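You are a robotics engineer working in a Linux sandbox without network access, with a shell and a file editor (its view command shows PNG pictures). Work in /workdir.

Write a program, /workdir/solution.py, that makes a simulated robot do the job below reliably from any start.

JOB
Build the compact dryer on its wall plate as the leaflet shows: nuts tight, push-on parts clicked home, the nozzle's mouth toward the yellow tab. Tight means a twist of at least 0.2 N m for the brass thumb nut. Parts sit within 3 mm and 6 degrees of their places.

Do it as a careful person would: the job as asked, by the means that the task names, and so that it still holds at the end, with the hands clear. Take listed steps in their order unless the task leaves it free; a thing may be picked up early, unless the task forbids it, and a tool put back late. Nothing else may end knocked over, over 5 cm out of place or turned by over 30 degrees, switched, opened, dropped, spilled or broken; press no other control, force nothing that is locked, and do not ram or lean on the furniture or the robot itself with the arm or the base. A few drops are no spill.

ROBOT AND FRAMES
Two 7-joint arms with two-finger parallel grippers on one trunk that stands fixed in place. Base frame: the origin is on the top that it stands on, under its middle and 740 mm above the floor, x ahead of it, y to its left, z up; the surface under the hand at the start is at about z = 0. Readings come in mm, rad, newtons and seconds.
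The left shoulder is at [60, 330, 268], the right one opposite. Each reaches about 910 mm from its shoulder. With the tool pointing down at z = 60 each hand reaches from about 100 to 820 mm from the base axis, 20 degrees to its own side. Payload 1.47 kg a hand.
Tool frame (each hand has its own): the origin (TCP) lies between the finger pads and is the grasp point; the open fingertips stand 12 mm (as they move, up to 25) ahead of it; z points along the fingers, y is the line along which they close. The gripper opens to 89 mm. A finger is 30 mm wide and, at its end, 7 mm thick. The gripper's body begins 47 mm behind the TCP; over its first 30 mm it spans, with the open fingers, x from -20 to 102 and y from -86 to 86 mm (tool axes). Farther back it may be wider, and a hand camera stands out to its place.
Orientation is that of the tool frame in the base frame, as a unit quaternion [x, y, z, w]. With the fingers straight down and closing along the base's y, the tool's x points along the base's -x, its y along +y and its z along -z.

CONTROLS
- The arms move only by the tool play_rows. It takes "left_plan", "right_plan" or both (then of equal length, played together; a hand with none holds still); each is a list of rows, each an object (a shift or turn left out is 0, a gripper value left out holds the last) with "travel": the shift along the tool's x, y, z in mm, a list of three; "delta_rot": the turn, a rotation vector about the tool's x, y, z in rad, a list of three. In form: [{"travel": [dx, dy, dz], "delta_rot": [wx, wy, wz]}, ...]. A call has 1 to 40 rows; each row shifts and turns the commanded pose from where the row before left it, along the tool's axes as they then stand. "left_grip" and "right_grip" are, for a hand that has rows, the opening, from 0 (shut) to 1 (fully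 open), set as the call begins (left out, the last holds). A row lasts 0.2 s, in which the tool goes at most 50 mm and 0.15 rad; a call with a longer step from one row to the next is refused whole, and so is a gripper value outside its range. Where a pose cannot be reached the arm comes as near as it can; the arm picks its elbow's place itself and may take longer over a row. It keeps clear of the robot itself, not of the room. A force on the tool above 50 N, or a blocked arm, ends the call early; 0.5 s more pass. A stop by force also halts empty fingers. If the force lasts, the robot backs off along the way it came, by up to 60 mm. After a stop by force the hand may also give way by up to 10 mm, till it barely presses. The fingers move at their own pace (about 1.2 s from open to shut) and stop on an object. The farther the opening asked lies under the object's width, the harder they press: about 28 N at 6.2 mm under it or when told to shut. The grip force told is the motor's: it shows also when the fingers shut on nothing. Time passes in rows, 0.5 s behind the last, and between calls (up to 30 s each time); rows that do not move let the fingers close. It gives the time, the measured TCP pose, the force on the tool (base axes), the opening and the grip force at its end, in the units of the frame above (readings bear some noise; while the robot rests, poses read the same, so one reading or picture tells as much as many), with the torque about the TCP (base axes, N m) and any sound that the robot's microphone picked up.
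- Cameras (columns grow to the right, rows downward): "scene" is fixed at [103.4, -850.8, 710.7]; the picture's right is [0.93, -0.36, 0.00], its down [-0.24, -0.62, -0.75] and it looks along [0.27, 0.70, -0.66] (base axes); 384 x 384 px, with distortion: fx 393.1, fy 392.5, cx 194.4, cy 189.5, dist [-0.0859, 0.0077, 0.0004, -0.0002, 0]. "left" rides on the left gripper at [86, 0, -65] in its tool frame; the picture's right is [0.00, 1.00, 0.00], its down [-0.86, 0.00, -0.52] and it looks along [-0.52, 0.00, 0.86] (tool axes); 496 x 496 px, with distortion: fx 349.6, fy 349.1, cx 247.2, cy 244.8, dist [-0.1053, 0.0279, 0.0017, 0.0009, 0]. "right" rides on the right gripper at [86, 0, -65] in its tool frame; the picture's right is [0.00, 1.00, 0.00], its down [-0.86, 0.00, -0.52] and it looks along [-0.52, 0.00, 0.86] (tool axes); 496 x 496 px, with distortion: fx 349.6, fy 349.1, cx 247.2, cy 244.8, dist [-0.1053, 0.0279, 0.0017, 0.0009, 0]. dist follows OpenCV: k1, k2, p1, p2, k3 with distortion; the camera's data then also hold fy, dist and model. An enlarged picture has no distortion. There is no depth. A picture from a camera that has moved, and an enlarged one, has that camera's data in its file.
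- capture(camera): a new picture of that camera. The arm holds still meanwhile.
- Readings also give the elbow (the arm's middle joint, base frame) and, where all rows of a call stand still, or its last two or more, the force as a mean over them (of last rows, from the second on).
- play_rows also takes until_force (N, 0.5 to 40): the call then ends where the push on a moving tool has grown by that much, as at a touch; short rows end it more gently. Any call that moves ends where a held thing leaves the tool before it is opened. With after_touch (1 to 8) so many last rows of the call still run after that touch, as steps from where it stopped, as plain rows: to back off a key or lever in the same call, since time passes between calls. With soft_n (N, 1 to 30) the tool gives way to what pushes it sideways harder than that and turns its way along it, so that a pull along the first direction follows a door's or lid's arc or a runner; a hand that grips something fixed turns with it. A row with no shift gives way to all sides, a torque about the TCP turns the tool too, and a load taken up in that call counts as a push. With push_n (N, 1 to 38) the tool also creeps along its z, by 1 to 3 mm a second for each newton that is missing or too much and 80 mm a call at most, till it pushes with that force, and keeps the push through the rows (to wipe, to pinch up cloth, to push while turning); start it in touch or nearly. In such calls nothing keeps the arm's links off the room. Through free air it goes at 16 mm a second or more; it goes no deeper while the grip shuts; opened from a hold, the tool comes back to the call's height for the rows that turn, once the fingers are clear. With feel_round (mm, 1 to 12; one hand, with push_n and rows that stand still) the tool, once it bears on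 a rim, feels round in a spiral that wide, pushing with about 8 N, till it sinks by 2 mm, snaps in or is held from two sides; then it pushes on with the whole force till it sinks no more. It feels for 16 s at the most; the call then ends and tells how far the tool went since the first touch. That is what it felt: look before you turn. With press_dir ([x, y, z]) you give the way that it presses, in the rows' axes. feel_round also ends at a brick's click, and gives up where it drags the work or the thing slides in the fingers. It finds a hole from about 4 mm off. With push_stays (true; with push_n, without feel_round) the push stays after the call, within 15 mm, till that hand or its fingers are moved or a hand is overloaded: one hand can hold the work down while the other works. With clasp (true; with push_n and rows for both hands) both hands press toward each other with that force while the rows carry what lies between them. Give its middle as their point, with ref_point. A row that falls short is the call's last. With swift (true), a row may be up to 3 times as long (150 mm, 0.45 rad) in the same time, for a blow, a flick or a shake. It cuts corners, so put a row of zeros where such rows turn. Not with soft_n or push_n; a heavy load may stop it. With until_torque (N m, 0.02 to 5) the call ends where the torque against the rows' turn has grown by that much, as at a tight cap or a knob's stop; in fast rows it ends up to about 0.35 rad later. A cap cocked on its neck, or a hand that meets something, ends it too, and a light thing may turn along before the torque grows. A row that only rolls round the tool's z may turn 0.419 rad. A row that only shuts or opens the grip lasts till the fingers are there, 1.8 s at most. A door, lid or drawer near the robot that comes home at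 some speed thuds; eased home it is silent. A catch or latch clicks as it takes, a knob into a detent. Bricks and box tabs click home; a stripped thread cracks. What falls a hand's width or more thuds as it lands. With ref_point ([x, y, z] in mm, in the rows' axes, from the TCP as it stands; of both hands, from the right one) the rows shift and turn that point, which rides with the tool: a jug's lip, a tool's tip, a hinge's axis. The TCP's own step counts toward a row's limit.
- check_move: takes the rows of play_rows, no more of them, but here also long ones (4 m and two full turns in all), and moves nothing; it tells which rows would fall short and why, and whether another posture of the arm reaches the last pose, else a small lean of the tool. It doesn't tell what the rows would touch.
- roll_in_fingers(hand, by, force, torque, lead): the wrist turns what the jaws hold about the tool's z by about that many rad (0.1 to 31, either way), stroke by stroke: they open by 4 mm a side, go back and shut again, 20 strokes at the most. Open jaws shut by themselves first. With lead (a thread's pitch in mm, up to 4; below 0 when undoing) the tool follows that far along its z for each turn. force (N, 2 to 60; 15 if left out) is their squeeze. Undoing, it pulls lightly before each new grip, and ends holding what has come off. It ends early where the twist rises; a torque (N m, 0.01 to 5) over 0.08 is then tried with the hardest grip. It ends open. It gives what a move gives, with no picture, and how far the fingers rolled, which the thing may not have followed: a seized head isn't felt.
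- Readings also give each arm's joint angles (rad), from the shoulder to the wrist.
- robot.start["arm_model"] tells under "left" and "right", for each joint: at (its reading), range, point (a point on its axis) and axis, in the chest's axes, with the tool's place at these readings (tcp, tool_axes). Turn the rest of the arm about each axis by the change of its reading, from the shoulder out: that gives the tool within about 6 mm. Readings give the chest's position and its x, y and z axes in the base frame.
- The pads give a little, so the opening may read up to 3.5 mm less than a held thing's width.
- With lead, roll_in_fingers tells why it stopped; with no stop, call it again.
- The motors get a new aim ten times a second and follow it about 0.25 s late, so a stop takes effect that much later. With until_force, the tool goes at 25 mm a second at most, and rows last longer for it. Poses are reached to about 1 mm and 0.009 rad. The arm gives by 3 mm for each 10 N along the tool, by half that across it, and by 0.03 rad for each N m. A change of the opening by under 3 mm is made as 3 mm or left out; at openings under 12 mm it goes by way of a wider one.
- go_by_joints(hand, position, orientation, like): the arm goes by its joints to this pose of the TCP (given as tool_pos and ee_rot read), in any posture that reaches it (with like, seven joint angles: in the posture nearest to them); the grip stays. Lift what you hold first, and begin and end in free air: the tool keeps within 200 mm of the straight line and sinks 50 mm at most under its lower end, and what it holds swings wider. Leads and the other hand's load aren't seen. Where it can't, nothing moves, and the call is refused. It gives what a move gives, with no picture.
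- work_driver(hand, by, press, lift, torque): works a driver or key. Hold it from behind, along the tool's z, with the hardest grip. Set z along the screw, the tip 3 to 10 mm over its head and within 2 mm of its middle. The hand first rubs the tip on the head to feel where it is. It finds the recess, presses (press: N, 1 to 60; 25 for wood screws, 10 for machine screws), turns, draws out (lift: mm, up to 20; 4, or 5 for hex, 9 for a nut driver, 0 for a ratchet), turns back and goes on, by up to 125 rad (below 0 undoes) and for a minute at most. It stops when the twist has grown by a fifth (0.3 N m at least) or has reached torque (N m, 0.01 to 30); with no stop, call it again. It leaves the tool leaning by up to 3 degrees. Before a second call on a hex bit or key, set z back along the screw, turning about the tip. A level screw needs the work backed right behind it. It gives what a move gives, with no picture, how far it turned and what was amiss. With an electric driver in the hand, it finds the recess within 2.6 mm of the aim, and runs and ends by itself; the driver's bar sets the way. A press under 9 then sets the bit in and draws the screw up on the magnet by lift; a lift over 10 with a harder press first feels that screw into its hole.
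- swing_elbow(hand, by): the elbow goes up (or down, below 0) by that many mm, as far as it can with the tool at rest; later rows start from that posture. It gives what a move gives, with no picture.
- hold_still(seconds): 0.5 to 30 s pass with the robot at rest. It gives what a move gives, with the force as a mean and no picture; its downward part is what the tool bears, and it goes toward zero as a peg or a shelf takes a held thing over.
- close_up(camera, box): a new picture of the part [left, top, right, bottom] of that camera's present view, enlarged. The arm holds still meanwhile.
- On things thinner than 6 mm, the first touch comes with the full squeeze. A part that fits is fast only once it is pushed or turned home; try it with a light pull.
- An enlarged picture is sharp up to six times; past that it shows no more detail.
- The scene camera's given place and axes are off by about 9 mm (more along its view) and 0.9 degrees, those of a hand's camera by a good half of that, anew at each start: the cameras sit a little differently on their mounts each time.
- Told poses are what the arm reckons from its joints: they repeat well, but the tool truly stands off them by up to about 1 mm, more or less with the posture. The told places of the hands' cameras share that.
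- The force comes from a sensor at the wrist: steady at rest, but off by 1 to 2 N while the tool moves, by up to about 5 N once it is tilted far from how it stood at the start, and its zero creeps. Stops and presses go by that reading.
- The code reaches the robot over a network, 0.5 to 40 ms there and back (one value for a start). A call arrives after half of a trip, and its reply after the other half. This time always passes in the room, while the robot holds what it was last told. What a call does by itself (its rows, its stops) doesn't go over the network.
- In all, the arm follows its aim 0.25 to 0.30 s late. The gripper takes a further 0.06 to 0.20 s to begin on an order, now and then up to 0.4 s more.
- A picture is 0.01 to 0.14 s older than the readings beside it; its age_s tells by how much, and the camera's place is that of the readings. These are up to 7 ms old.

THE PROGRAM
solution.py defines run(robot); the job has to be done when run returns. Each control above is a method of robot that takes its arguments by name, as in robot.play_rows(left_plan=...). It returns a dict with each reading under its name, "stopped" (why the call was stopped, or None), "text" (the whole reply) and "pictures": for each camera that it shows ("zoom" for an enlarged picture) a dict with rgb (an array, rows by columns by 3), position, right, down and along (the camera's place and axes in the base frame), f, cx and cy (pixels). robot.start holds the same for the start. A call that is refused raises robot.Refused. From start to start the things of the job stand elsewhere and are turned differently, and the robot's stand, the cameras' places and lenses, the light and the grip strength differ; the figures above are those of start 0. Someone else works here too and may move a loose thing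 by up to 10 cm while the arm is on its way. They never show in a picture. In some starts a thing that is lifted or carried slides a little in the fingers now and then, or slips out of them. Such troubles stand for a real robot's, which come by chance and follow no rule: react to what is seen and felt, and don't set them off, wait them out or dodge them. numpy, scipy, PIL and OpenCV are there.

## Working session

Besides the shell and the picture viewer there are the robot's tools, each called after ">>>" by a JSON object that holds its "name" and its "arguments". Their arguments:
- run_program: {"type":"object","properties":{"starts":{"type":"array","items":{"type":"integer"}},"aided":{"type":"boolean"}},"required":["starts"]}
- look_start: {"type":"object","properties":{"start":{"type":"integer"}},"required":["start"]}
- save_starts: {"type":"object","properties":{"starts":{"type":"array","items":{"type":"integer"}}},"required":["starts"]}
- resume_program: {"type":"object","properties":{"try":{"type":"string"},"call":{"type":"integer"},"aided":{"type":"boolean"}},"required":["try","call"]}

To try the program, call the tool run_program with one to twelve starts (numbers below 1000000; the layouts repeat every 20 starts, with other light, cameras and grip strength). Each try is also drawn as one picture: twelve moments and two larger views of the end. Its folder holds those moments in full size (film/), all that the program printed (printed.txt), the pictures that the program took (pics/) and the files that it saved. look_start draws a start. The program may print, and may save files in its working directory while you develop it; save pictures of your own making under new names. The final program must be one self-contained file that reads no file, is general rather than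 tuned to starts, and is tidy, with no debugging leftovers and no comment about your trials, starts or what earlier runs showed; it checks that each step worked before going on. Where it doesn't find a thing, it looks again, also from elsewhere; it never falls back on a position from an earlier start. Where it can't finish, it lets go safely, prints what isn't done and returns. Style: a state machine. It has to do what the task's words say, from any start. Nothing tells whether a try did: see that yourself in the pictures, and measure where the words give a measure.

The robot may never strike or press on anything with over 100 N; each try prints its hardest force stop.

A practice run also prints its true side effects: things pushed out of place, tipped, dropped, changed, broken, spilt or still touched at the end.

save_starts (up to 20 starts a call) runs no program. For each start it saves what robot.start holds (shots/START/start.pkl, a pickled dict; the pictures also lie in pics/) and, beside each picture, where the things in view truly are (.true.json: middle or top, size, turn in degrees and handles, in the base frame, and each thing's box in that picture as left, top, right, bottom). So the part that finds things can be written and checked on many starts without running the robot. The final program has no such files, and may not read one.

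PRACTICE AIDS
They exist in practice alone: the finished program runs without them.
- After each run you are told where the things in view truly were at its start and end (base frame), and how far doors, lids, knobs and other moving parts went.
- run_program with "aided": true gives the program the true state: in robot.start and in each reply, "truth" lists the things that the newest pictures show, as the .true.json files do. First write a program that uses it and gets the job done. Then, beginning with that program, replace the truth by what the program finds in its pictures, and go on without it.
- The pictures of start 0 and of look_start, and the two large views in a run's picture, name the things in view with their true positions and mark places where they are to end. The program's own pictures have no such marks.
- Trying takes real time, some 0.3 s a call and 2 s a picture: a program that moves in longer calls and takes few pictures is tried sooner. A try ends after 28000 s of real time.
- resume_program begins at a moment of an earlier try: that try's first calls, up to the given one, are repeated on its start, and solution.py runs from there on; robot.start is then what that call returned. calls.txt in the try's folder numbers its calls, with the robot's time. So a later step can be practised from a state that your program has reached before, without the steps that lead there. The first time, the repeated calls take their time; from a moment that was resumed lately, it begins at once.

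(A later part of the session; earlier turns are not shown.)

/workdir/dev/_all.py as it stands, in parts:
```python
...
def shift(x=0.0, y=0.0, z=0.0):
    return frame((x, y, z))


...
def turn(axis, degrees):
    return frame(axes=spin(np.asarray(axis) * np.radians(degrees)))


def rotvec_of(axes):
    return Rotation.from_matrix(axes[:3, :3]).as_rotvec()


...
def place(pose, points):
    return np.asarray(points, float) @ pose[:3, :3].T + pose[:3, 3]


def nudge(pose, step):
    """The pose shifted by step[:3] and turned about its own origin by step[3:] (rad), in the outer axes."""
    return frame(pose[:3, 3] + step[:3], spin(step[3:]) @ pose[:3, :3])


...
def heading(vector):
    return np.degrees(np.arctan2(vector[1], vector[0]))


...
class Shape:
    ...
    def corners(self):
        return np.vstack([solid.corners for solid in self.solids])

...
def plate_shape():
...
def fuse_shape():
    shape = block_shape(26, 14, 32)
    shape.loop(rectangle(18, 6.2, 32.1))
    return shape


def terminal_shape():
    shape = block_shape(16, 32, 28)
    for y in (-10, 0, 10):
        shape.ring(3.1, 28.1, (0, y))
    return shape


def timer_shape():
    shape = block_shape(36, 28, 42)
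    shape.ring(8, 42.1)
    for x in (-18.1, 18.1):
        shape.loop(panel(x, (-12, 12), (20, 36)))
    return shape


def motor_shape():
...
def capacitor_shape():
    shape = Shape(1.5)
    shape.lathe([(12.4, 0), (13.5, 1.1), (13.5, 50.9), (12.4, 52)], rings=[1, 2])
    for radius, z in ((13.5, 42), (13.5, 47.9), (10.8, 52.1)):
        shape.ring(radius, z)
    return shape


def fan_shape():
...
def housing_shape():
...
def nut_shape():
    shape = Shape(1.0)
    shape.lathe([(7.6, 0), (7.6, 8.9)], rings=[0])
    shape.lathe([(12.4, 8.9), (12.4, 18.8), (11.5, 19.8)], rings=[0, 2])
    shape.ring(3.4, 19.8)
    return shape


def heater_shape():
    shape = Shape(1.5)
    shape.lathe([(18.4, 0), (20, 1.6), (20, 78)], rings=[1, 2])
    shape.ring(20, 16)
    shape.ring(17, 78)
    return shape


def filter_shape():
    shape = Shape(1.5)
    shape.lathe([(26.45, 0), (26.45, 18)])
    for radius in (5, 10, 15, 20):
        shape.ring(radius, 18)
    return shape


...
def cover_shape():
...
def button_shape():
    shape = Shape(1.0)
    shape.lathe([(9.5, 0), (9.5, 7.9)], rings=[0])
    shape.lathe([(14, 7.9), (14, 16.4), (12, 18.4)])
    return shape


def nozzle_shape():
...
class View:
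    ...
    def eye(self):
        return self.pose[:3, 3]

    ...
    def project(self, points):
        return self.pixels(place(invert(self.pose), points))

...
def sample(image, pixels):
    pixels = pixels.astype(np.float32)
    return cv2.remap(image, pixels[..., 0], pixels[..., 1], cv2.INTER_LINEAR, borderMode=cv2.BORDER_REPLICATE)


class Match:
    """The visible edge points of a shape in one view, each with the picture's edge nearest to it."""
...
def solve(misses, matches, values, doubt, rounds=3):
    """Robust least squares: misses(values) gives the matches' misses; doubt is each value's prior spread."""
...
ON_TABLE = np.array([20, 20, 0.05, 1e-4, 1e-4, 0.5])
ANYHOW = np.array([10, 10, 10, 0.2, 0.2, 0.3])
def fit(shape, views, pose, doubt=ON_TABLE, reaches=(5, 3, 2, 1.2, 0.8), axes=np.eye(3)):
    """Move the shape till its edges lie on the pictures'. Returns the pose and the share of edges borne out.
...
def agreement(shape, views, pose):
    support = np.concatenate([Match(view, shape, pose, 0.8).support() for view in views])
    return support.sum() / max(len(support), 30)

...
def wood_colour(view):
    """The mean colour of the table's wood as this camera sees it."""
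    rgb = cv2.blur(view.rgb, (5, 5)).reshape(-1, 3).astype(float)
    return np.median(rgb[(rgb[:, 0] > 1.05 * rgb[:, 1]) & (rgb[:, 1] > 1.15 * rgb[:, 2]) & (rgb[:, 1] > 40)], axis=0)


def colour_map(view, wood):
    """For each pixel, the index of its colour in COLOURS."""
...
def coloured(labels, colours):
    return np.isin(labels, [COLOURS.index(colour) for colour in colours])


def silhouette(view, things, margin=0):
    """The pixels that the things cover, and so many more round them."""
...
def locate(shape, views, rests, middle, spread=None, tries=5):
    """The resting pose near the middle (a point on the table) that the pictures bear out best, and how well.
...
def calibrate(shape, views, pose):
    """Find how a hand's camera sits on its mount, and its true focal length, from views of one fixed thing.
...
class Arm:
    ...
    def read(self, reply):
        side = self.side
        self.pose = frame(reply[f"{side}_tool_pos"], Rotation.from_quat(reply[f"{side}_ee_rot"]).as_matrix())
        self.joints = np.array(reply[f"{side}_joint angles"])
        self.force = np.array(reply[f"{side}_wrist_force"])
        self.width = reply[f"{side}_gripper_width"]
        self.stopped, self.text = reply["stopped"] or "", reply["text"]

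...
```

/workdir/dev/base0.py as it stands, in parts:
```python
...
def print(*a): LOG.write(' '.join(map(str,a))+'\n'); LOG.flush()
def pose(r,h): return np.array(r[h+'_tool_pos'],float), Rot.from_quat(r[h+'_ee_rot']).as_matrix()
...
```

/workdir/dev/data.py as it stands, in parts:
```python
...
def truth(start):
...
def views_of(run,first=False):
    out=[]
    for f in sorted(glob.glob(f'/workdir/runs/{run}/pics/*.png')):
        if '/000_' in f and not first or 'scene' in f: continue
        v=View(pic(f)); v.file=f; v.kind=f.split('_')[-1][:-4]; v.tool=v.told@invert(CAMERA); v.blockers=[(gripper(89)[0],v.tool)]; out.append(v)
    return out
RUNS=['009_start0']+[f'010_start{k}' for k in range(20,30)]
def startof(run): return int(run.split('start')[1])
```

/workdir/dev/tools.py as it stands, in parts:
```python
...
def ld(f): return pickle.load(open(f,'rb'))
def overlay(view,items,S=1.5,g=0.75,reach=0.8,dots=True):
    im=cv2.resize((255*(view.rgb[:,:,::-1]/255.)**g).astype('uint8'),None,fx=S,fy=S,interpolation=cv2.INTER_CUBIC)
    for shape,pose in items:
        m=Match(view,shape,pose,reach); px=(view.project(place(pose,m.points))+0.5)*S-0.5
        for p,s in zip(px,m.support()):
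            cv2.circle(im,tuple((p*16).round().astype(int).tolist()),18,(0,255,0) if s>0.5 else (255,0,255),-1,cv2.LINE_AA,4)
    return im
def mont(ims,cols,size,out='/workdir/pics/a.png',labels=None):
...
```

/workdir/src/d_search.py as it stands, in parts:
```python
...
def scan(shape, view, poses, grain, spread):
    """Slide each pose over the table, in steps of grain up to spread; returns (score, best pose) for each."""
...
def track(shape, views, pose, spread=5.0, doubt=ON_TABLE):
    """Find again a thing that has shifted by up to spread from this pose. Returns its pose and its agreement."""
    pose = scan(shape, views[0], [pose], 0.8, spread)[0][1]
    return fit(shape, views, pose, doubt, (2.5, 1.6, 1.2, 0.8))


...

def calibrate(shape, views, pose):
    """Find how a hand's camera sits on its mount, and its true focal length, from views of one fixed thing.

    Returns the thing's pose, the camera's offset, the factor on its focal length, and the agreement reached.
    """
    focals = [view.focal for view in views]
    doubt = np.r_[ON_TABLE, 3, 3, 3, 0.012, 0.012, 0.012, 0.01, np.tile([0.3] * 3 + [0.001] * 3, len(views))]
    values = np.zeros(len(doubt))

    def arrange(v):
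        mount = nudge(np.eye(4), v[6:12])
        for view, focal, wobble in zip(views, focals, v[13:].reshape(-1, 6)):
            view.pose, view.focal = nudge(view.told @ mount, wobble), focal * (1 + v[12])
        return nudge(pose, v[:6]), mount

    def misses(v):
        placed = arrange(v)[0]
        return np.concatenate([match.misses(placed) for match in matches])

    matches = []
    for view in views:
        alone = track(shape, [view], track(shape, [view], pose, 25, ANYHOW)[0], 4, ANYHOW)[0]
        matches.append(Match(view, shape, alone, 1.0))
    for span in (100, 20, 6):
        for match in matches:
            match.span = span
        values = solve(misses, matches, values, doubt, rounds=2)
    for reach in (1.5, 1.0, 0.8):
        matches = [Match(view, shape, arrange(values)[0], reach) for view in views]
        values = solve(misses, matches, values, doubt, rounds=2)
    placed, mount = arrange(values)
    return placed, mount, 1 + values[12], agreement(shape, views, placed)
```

View /workdir/pics/a.png

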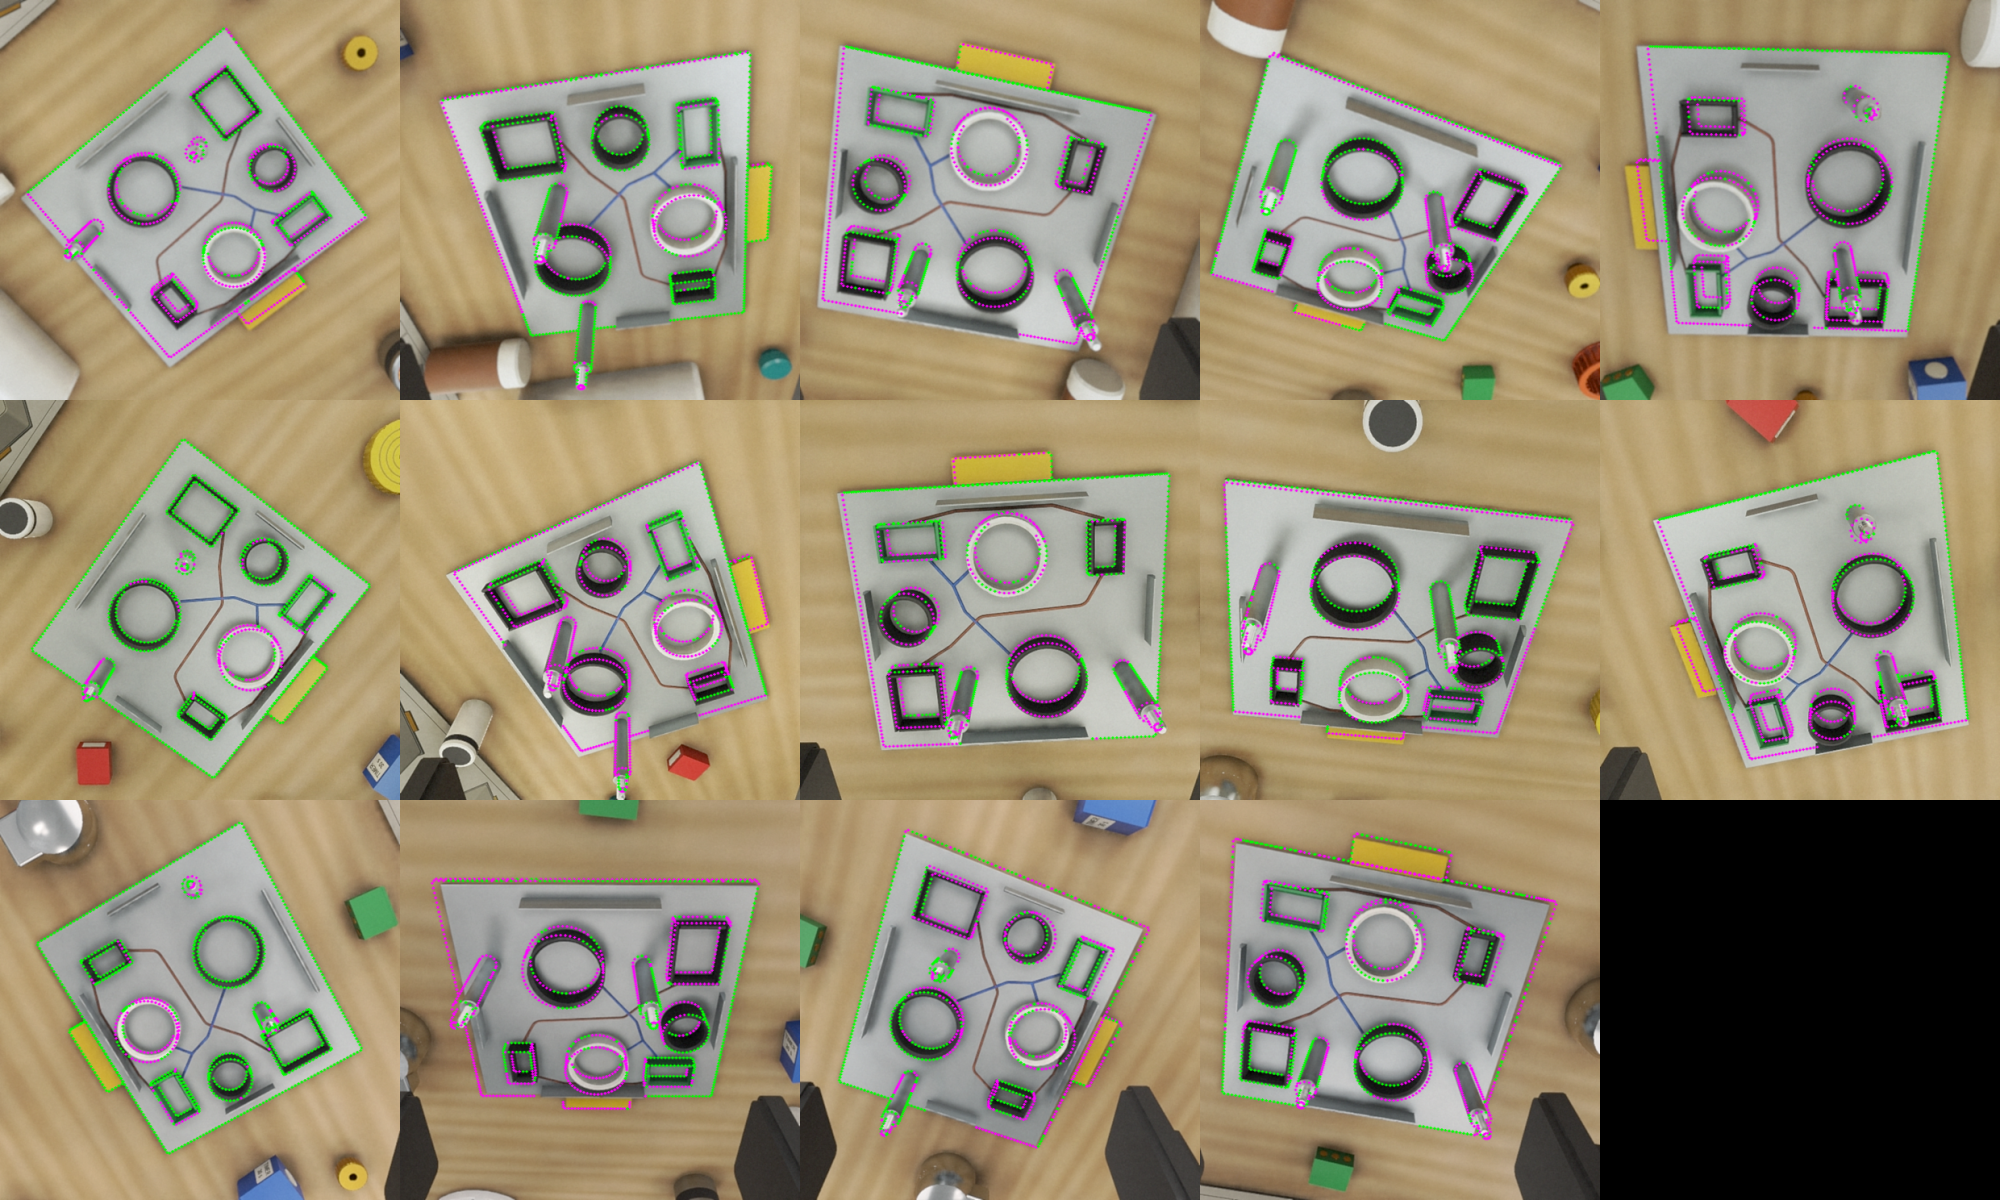

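```bash
cd /workdir; python3 - <<'E'
s=open('src/d_search.py').read()
s=s.replace('''        alone = track(shape, [view], track(shape, [view], pose, 25, ANYHOW)[0], 4, ANYHOW)[0]
        matches.append(Match(view, shape, alone, 1.0))
''','''        guesses = [shift(*depth * view.pose[:3, 2]) @ pose @ turn(Z, yaw) for depth in range(-24, 25, 4) for yaw in (-1, 0, 1)]
        ranked = sorted(scan(shape, view, guesses, 1.0, 28), key=lambda entry: -entry[0])
        fits = [fit(shape, [view], guess, ANYHOW, (2.5, 2, 1.5, 1.2, 0.8)) for _, guess in ranked[:3]]
        matches.append(Match(view, shape, max(fits, key=lambda entry: entry[1])[0], 1.0))
''').replace("ON_TABLE, 3, 3, 3, 0.012, 0.012, 0.012, 0.01,","ON_TABLE, 4, 4, 7, 0.012, 0.012, 0.012, 0.006,")
open('src/d_search.py','w').write(s)
E
python3 dev/m_cal2.py | sed 's/\[(.*)\] err/err/'
```

```text
20 l err [-3.71 -0.91] 2.8s | n 5 cal [-0.54 -0.36] 0.13 M [-1.73 -1.15  3.1 ] [ 0.28  0.29 -0.18] 0.9945 ag 0.8 [0.81 0.78 0.81 0.8  0.8 ] 1.7s
21 l err [0. 0.] 1.7s | n 4 cal [-0.02  0.21] -0.13 M [2.16 2.34 2.32] [0.5  0.18 0.24] 0.9959 ag 0.74 [0.75 0.73 0.75 0.75] 1.3s
22 l err [0.02 0.7 ] 2.7s | n 5 cal [-0.83 -0.12] -0.07 M [ 0.05 -3.56  1.63] [-0.54  0.06 -0.34] 0.9932 ag 0.78 [0.79 0.77 0.81 0.74 0.79] 1.7s
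22 r err [ 1.78 -0.81] 1.8s | n 5 cal [-0.29  0.88] -0.07 M [-0.57 -1.03  5.56] [-0.15 -0.31 -0.22] 0.9936 ag 0.76 [0.79 0.7  0.78 0.74 0.78] 1.7s
23 l err [-8.63  0.11] 2.8s | n 5 cal [-0.01  0.02] 0.11 M [-2.27 -3.99  7.47] [ 0.61  0.33 -0.02] 0.9944 ag 0.78 [0.79 0.76 0.79 0.77 0.8 ] 1.6s
23 r err [ 0.37 -0.88] 1.9s | n 5 cal [0.39 0.79] -0.09 M [ 0.89 -1.19  4.26] [-0.15 -0.41 -0.09] 0.9959 ag 0.7 [0.74 0.66 0.72 0.67 0.72] 1.7s
24 l err [2.15 5.49] 2.6s | n 5 cal [ 1.25 -0.31] 0.01 M [ 2.    1.62 12.47] [0.13 0.52 0.41] 0.9943 ag 0.69 [0.73 0.69 0.69 0.65 0.7 ] 1.7s
24 r err [  4.5  -11.21] 1.8s | n 5 cal [ 0.64 -0.37] -0.02 M [-8.9   5.33  2.3 ] [ 0.34 -0.26 -0.13] 0.994 ag 0.79 [0.82 0.77 0.8  0.76 0.8 ] 1.7s
25 l err [-1.17 -3.08] 2.7s | n 5 cal [ 0.   -0.38] -0.18 M [-1.94  0.03  0.39] [-0.   -0.15 -0.23] 0.9959 ag 0.69 [0.71 0.68 0.73 0.65 0.72] 1.7s
26 l err [-6.27  3.64] 1.7s | n 5 cal [-2.25  0.11] -0.22 M [ 0.27 -2.5   1.63] [0.19 0.15 0.6 ] 0.9925 ag 0.76 [0.79 0.76 0.77 0.72 0.78] 1.7s
26 r err [0. 0.] 1.6s | n 4 cal [ 0.61 -0.13] 0.34 M [ 3.22  6.07 -4.63] [-0.5   0.02 -1.02] 0.996 ag 0.78 [0.8  0.75 0.78 0.78] 1.3s
27 r err [0. 0.] 1.7s | n 3 cal [-0.49  0.13] -0.0 M [0.11 2.47 0.49] [ 0.3  -0.39  0.56] 0.9939 ag 0.79 [0.81 0.75 0.8 ] 1.0s
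28 l err [ 6.76 -2.  ] 2.6s | n 5 cal [0.31 0.47] -0.16 M [-2.15  2.5  -0.55] [-0.42 -0.02 -0.26] 0.9953 ag 0.75 [0.76 0.73 0.79 0.71 0.76] 1.7s
28 r err [10.72  8.22] 1.8s | n 5 cal [ 0.09 -0.38] -0.17 M [5.13 2.53 9.32] [-0.4   0.02 -0.65] 0.9953 ag 0.77 [0.8  0.71 0.78 0.75 0.81] 1.7s
29 l err [-1.82 -2.04] 2.6s | n 5 cal [-0.56 -0.01] 0.27 M [ 0.75 -1.09  0.53] [ 0.06 -0.16 -0.28] 0.9934 ag 0.72 [0.73 0.71 0.76 0.67 0.74] 1.6s
29 r err [-2.07  6.2 ] 1.8s | n 5 cal [0.23 0.38] -0.19 M [ 4.96 -1.22 -2.94] [ 0.28  0.02 -0.51] 0.9919 ag 0.8 [0.82 0.75 0.82 0.8  0.8 ] 1.7s
```

```bash
cd /workdir; cat > dev/m_id.py <<'E'
exec(open('/workdir/dev/data.py').read())
import time
def resting(shape,tilt):
    c=place(tilt,shape.corners()); m=(c.min(0)+c.max(0))/2
    return shift(-m[0],-m[1],-c[:,2].min())@tilt
I=np.eye(4)
BLOCK=[(I,180),(turn(X,180),180),(turn(X,90),360),(turn(Y,90),360)]; ROUND=[(I,5),(turn(X,180),5),(turn(X,90),360)]
K={'fuse':(fuse_shape(),BLOCK,['red']),'terminal':(terminal_shape(),BLOCK,['green']),'timer':(timer_shape(),BLOCK,['blue']),'motor':(motor_shape(),ROUND,['pale','dark','brown']),
'capacitor':(capacitor_shape(),ROUND,['pale','dark']),'fan':(fan_shape(),ROUND,['orange','red','brown']),'housing':(housing_shape(),[(I,360),(turn(X,180),360)],['dark']),'nut':(nut_shape(),ROUND,['yellow']),
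'heater':(heater_shape(),ROUND,['brown']),'filter':(filter_shape(),ROUND,['yellow']),'nozzle':(nozzle_shape(),[(I,360)],['pale']),'button':(button_shape(),ROUND,['teal']),'cover':(cover_shape(),[(I,360)],['pale'])}
K={k:(s,[(resting(s,t),p) for t,p in r],c) for k,(s,r,c) in K.items()}
cal=ld('dev/cal.pkl')
def sided(run):
    side=None
    for v in views_of(run):
        if v.kind!='zoom': side=v.kind; wide=v
        v.side=side; v.wide=wide
        if (run,side) in cal:
            M,z,_=cal[run,side]; v.pose=v.told@M; v.focal*=z; yield v
if __name__=='__main__' and len(sys.argv)>1:
  out=[]; ims={}
  for run in RUNS[1:]:
    T=truth(startof(run))
    for v in sided(run):
        if v.kind!='zoom' or v.eye[2]<480: continue
        t=min([t for t in T if t['kind'] in K],key=lambda t:np.linalg.norm(v.project(np.array(t['centre']))-248))
        if np.linalg.norm(v.project(np.array(t['centre']))-248)>150: continue
        sh,rests,col=K[t['kind']]; t0=time.time(); mid=np.array([*t['centre'][:2],0])+(4,-3,0)
        P,a=locate(sh,[v],rests,mid); dt=time.time()-t0
        c=place(P,sh.corners()); 
        lab=colour_map(v,wood_colour(v.wide)); sil=silhouette(v,[(sh,P)])
        e=(place(P,(sh.corners().min(0)+sh.corners().max(0))/2)-t['centre'])
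        oth={}
        if t['kind'] in('motor','capacitor','nozzle','nut','filter'):
            for o in (('motor','capacitor','nozzle','heater') if t['kind'] in('motor','capacitor','nozzle') else ('nut','filter')):
                if o!=t['kind']: oth[o]=round(float(locate(K[o][0],[v],K[o][1],mid)[1]),2)
        out.append((t['kind'],run[-2:],a,e,np.degrees(np.arccos(P[2,2].clip(-1,1))),t['tilt'],coloured(lab,col)[sil].mean(),dt,oth,np.array(t['centre'])-v.eye))
        ims.setdefault(t['kind'],[]).append(overlay(v,[(sh,P)],1)[70:-70,70:-70] if t['kind'] not in('housing','heater') else overlay(v,[(sh,P)],1))
  pickle.dump((out,ims),open('dev/id.pkl','wb'))
  for k in K:
    o=[x for x in out if x[0]==k]
    if not o: continue
    print(k,'ag',np.array([x[2] for x in o]),'col',np.array([x[6] for x in o]).min().round(2),'tilt',[int(round(x[4])) for x in o],'err',np.array([np.linalg.norm(x[3][:2]) for x in o]).round(1),'t %.1f'%np.mean([x[7] for x in o]),{n:max(x[8][n] for x in o) for n in o[0][8]})
  good=[x for x in out if np.linalg.norm(x[3])<4 and x[0] not in('housing','nozzle')]
  E=np.array([x[3][:2] for x in good]); D=np.array([x[9][:2] for x in good]); print('scale err',(E*D).sum()/(D*D).sum(),'rms',E.std(0),E.mean(0))
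E
python3 dev/m_id.py 1
```

```text
fuse ag [0.92 0.84 0.89 0.86 0.85 0.84 0.89 0.82 0.74] col 0.79 tilt [90, 90, 90, 90, 90, 90, 90, 90, 90] err [1.1 0.8 1.5 0.7 2.4 2.1 3.  1.2 1.7] t 0.2 {}
terminal ag [0.83 0.65 0.79 0.76 0.85 0.87] col 0.92 tilt [90, 90, 90, 90, 90, 90] err [1.2 0.7 1.2 2.7 1.  1.8] t 0.2 {}
timer ag [0.75 0.76 0.8  0.76 0.89 0.75 0.7 ] col 0.83 tilt [90, 90, 90, 90, 90, 90, 90] err [0.6 2.  1.5 1.5 3.2 1.2 0.2] t 0.2 {}
motor ag [0.81 0.81 0.83 0.87 0.85 0.84 0.87] col 0.65 tilt [0, 0, 0, 0, 0, 0, 0] err [1.4 0.3 0.7 3.5 2.  1.9 1.1] t 0.2 {'capacitor': 0.51, 'nozzle': 0.35, 'heater': 0.52}
capacitor ag [0.85 0.86 0.85 0.88 0.89 0.86 0.85] col 0.81 tilt [0, 0, 0, 0, 0, 0, 0] err [1.7 0.3 1.1 1.6 3.2 0.4 1. ] t 0.2 {'motor': 0.24, 'nozzle': 0.39, 'heater': 0.41}
fan ag [0.72 0.73 0.8  0.86 0.69 0.79 0.71] col 0.98 tilt [0, 0, 0, 0, 0, 0, 0] err [1.4 1.8 1.2 0.6 1.2 1.3 0.6] t 0.2 {}
housing ag [0.49 0.53 0.47 0.5  0.51 0.55 0.53] col 0.72 tilt [0, 0, 0, 0, 0, 0, 0] err [23.   0.2  3.1  1.1  0.8  2.1  0.7] t 0.4 {}
nut ag [0.86 0.77 0.69 0.84 0.88 0.88 0.8  0.88 0.89 0.81 0.84 0.88 0.91] col 0.85 tilt [0, 0, 0, 0, 0, 0, 0, 0, 0, 0, 0, 0, 0] err [0.7 2.2 1.9 2.2 1.6 0.7 3.8 1.3 0.9 1.3 1.3 1.1 1.2] t 0.2 {'filter': 0.25}
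heater ag [0.8  0.87 0.74 0.72 0.72 0.72 0.7  0.73] col 0.43 tilt [90, 0, 90, 90, 90, 90, 90, 90] err [1.4 0.5 1.7 1.5 0.5 2.6 0.2 0.6] t 0.2 {}
filter ag [0.63 0.63 0.65 0.68 0.69 0.67 0.66] col 0.98 tilt [0, 0, 0, 0, 0, 0, 0] err [0.6 1.8 2.6 0.7 0.7 0.1 0.8] t 0.2 {'nut': 0.53}
nozzle ag [0.69 0.48 0.46 0.57 0.61 0.49 0.6  0.71 0.52] col 0.64 tilt [0, 0, 0, 0, 0, 0, 0, 0, 0] err [1.4 1.4 3.1 0.4 1.  0.8 3.5 0.8 2.2] t 0.2 {'motor': 0.32, 'capacitor': 0.35, 'heater': 0.31}
button ag [0.92 0.93 0.81 0.85 0.88 0.87 0.89 0.82] col 0.89 tilt [0, 0, 0, 0, 0, 0, 0, 0] err [2.9 1.  1.3 0.2 0.3 5.  1.  1.8] t 0.2 {}
scale err 0.0034167830042714817 rms [1.17 0.98] [-0.45  0.01]
```

```bash
cd /workdir; python3 - <<'E'
exec(open('/workdir/dev/tools.py').read())
out,ims=ld('dev/id.pkl')
mont(ims['housing'][:4]+ims['nozzle'][:4]+ims['filter'][:2]+ims['terminal'][:2],4,496)
E
```

```text
(no output)
```

View /workdir/pics/a.png

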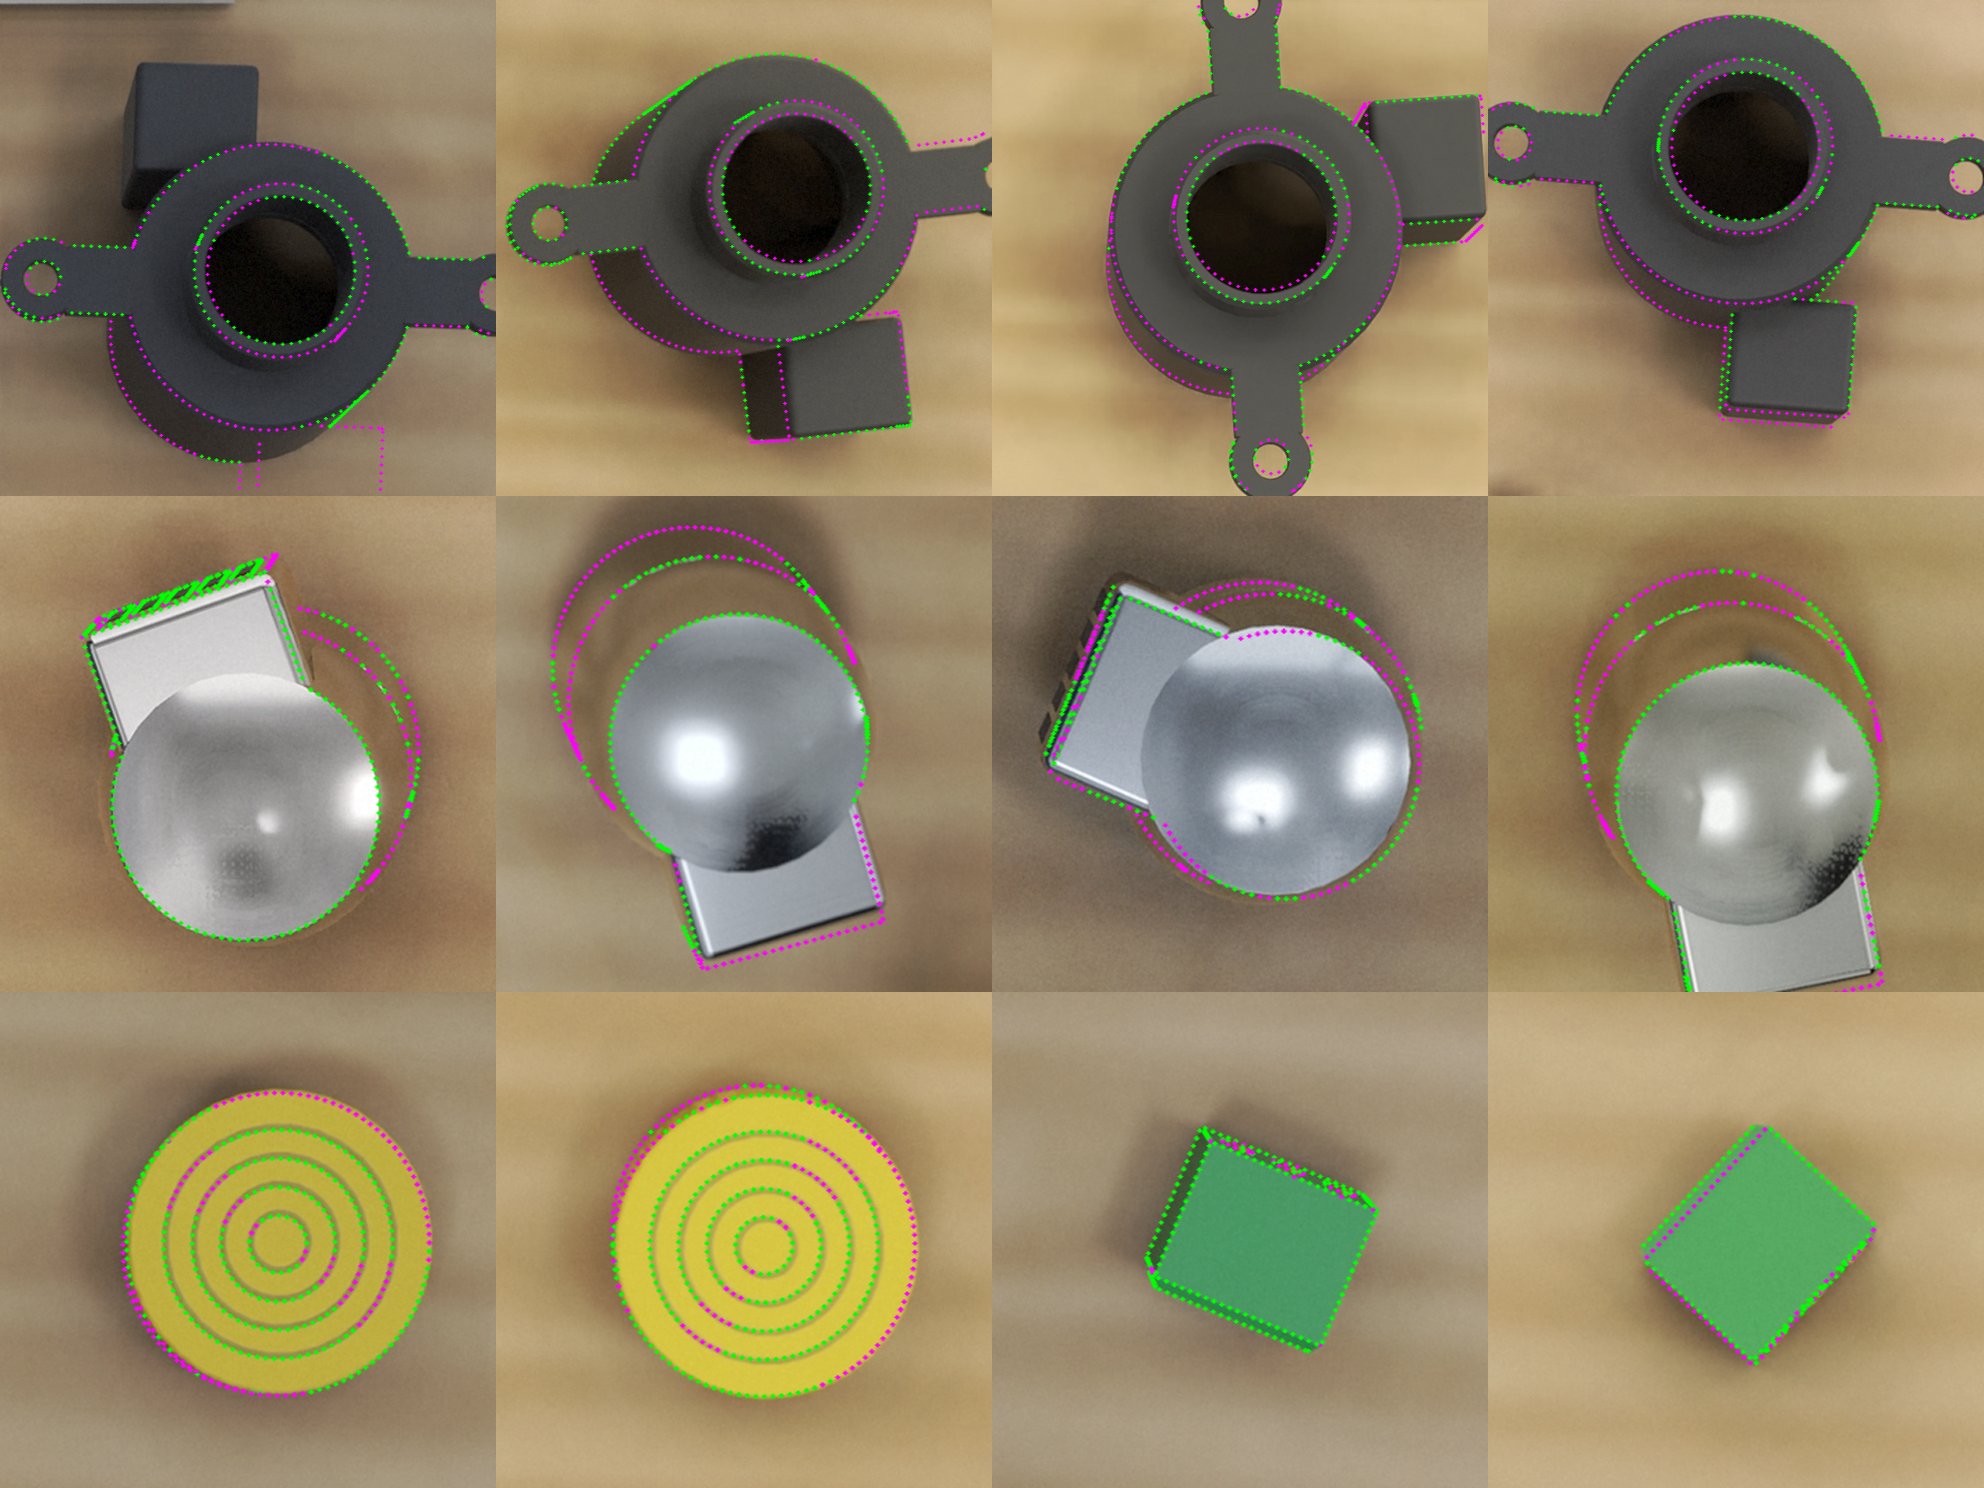

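```bash
cd /workdir; cat > dev/m_f.py <<'E'
exec(open('/workdir/dev/data.py').read())
R=[]
for run in RUNS[1:8]:
    for v in views_of(run):
        if v.kind!='zoom': w=v; continue
        if v.eye[2]<480: continue
        g=np.dstack(np.meshgrid(np.arange(124),np.arange(124))).astype(float)*4+1.5
        ray=(g-v.centre)/v.focal; px=w.centre+w.focal*ray
        a=sample(w.rgb.astype(np.float32),px).mean(2); b=cv2.GaussianBlur(cv2.resize(v.rgb.astype(np.float32).mean(2),(124,124),interpolation=cv2.INTER_AREA),(0,0),1.2)
        try: cc,W=cv2.findTransformECC(a,b,np.eye(2,3,dtype=np.float32),cv2.MOTION_AFFINE,(3,100,1e-6),None,1)
        except Exception: continue
        c=W@[61.5,61.5,1]-61.5; R.append([*ray[62,62],*(c*4/v.focal),W[0,0],W[1,1],cc])
R=np.array(R); R=R[R[:,6]>0.97]; print(len(R),'local scale',np.median(R[:,4:6],0).round(4).tolist())
for k in (0,1): print(np.polyfit(R[:,k],R[:,2+k],1).round(5).tolist(), np.std(R[:,2+k]).round(5))
print([t for t in truth(0) if t['kind'] in('plate','cover','leaflet','nozzle')])
# calibrate with wide + zoom together
PL=plate_shape()
for run in ['009_start0']+RUNS[3:7]:
    tp=[t for t in truth(startof(run)) if t['kind']=='plate'][0]; P=shift(tp['centre'][0]+8,tp['centre'][1],0); G={}
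    for v in views_of(run):
        if v.kind!='zoom': side=v.kind
        if v.eye[2]<480 or v.kind!='zoom' and abs(v.eye[1])<200: G.setdefault(side,[]).append(v)
    for s,g in G.items():
        P2,M,z,a=calibrate(PL,g,P); print(run,s,len(g),P2[:2,3]-P[:2,3],round(heading(P2[:3,0]),2),M[:3,3],round(z,4),round(a,2))
E
python3 dev/m_f.py
```

```text
41 local scale [0.9977, 1.0007]
[0.00069, 0.00081] 0.00114
[-0.00038, 0.00103] 0.00084
[{'name': 'white dryer cover', 'centre': [487.0, 377.0, 56.0], 'size': [195.0, 175.0, 112.0], 'yaw': -75.0, 'tilt': 0, 'foot_top_z': [0.0, 112.0], 'kind': 'cover'}, {'name': 'air nozzle', 'centre': [214.0, 234.0, 21.0], 'size': [54.0, 64.0, 42.0], 'yaw': 109.0, 'tilt': 0, 'foot_top_z': [0.0, 42.0], 'kind': 'nozzle'}, {'name': 'dryer wall plate', 'centre': [357.0, -10.0, 41.0], 'size': [204.0, 200.0, 82.0], 'yaw': -90.0, 'tilt': 0, 'foot_top_z': [0.0, 82.0], 'box': [58, -8, 288, 200], 'kind': 'plate'}, {'name': 'dryer leaflet', 'centre': [633.0, -41.0, 133.0], 'size': [420.0, 193.0, 265.0], 'yaw': -88.0, 'tilt': 0, 'foot_top_z': [0.0, 265.0], 'box': [-14, 255, 368, 505], 'kind': 'leaflet'}]
009_start0 left 6 [ 0.3  -0.41] -0.16 [ 0.29 -1.21 -1.84] 0.9981 0.75
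009_start0 right 6 [0.39 0.57] 0.32 [-0.78 -1.48  3.72] 0.9973 0.79
010_start22 left 6 [-0.85 -0.02] -0.22 [ 0.46 -3.62  1.25] 0.9944 0.78
010_start22 right 6 [-0.21  0.88] 0.1 [-0.96 -1.1   5.2 ] 0.995 0.76
010_start23 left 6 [0.05 0.11] -0.04 [-1.91 -4.05  7.5 ] 0.9945 0.78
010_start23 right 6 [0.42 0.68] 0.06 [ 0.46 -1.32  3.32] 0.9993 0.7
010_start24 left 6 [ 1.19 -0.23] -0.1 [ 2.32  1.48 12.07] 0.9959 0.7
010_start24 right 6 [ 0.7  -0.31] 0.04 [-8.99  5.28  2.21] 0.9942 0.79
010_start25 left 6 [-0.09 -0.3 ] -0.2 [-1.8  -0.08 -0.24] 0.998 0.71
```

```bash
cd /workdir; python3 - <<'E'
s=open('src/d_search.py').read()
a=s.index('def calibrate(')
s=s[:a]+'''def calibrate(shape, views, pose):
    """Find how a hand's camera sits on its mount from views of one fixed thing that lies near this pose.

    Returns the thing's pose, the camera's offset from its told place, and the agreement reached.
    """
    doubt = np.r_[ON_TABLE, 4, 4, 7, 0.012, 0.012, 0.012, np.tile([0.3] * 3 + [0.001] * 3, len(views))]
    values = np.zeros(len(doubt))

    def arrange(v):
        mount = nudge(np.eye(4), v[6:12])
        for view, wobble in zip(views, v[12:].reshape(-1, 6)):
            view.pose = nudge(view.told @ mount, wobble)
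        return nudge(pose, v[:6]), mount

    def misses(v):
        placed = arrange(v)[0]
        return np.concatenate([match.misses(placed) for match in matches])

    matches = []
    for view in views:
        guesses = [shift(*depth * view.pose[:3, 2]) @ pose @ turn(Z, yaw)
                   for depth in range(-24, 25, 4) for yaw in (-1, 0, 1)]
        ranked = sorted(scan(shape, view, guesses, 1.0, 28), key=lambda entry: -entry[0])
        fits = [fit(shape, [view], guess, ANYHOW, (2.5, 2, 1.5, 1.2, 0.8)) for _, guess in ranked[:3]]
        matches.append(Match(view, shape, max(fits, key=lambda entry: entry[1])[0], 1.0))
    for span in (100, 20, 6):
        for match in matches:
            match.span = span
        values = solve(misses, matches, values, doubt, rounds=2)
    for reach in (1.5, 1.0, 0.8):
        matches = [Match(view, shape, arrange(values)[0], reach) for view in views]
        values = solve(misses, matches, values, doubt, rounds=2)
    placed, mount = arrange(values)
    return placed, mount, agreement(shape, views, placed)
'''
open('src/d_search.py','w').write(s)
E
cat > dev/m_cal2.py <<'E'
exec(open('/workdir/dev/data.py').read())
PL=plate_shape(); cal={}; Ms=[]; allv=[]
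for run in RUNS:
    tp=[t for t in truth(startof(run)) if t['kind']=='plate'][0]; P=shift(tp['centre'][0]+8,tp['centre'][1],0); G={}
    for v in views_of(run):
        if v.kind!='zoom': side=v.kind
        if v.eye[2]<480 or v.kind!='zoom' and abs(v.eye[1]-P[1,3])<250: G.setdefault(side,[]).append(v)
    for s,g in G.items():
        P2,M,a=calibrate(PL,g,P); print(run,s,len(g),P2[:2,3]-P[:2,3],round(heading(P2[:3,0]),2),M[:3,3],np.degrees(rotvec_of(M)),round(a,2)); cal[run,s]=(M,1.0,P2); Ms.append(M[:3,3])
        allv+=[(v.file,v.pose,P2) for v in g if v.kind=='zoom']
print(np.mean(Ms,0)); pickle.dump(cal,open('dev/cal.pkl','wb')); pickle.dump(allv,open('dev/calviews.pkl','wb'))
E
python3 dev/m_cal2.py; python3 dev/m_id.py 1 | tail -1
```

```text
009_start0 left 6 [ 0.31 -0.42] -0.11 [ 0.14 -1.26 -2.48] [ 0.12 -0.34 -0.57] 0.75
009_start0 right 6 [0.4  0.58] 0.26 [-0.6  -1.56  2.8 ] [-0.37  0.37 -0.04] 0.79
010_start20 left 6 [-0.58 -0.5 ] 0.09 [-1.81 -1.34  1.27] [ 0.22  0.28 -0.15] 0.79
010_start21 left 4 [-0.08  0.25] -0.18 [2.24 2.17 1.04] [0.46 0.16 0.29] 0.74
010_start22 left 6 [-0.95 -0.1 ] -0.1 [ 0.1  -3.75 -0.62] [-0.58  0.06 -0.31] 0.78
010_start22 right 6 [-0.21  0.79] 0.02 [-0.71 -1.23  3.56] [-0.2  -0.26 -0.3 ] 0.76
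010_start23 left 6 [-0.05  0.06] 0.04 [-2.19 -4.18  5.71] [0.55 0.33 0.04] 0.78
010_start23 right 6 [0.42 0.67] 0.05 [ 0.5  -1.34  3.09] [-0.16 -0.33 -0.21] 0.7
010_start24 left 6 [ 1.1  -0.28] -0.03 [ 2.14  1.31 10.76] [0.07 0.5  0.43] 0.7
010_start24 right 5 [ 0.69 -0.49] -0.06 [-8.88  5.16  0.36] [ 0.3  -0.26 -0.09] 0.79
010_start25 left 6 [-0.13 -0.34] -0.14 [-1.96 -0.14 -0.9 ] [-0.03 -0.13 -0.28] 0.71
010_start26 left 6 [-2.39  0.15] -0.19 [ 0.25 -2.76 -0.91] [0.12 0.19 0.58] 0.77
010_start26 right 4 [ 0.62 -0.19] 0.32 [ 3.26  5.96 -5.91] [-0.52  0.01 -1.  ] 0.78
010_start27 left 2 [-5.04  4.54] 0.26 [-0.19 -1.49  8.73] [-0.34  0.42  0.24] 0.82
010_start27 right 3 [-0.47  0.03] 0.05 [-0.02  2.31 -1.49] [ 0.26 -0.36  0.51] 0.78
010_start28 left 6 [0.24 0.5 ] -0.22 [-1.98  2.39 -2.17] [-0.45 -0.05 -0.19] 0.76
010_start28 right 5 [ 0.12 -0.49] -0.15 [5.14 2.38 7.9 ] [-0.43  0.02 -0.67] 0.77
010_start29 left 5 [-0.71  0.03] 0.26 [ 0.81 -1.29 -1.6 ] [ 0.02 -0.17 -0.27] 0.72
010_start29 right 6 [0.28 0.28] -0.17 [ 4.94 -1.34 -5.7 ] [ 0.23  0.05 -0.52] 0.8
[0.06 0.   1.23]
scale err 0.0016951668489531607 rms [1.04 0.83] [-0.6  -0.13]
```

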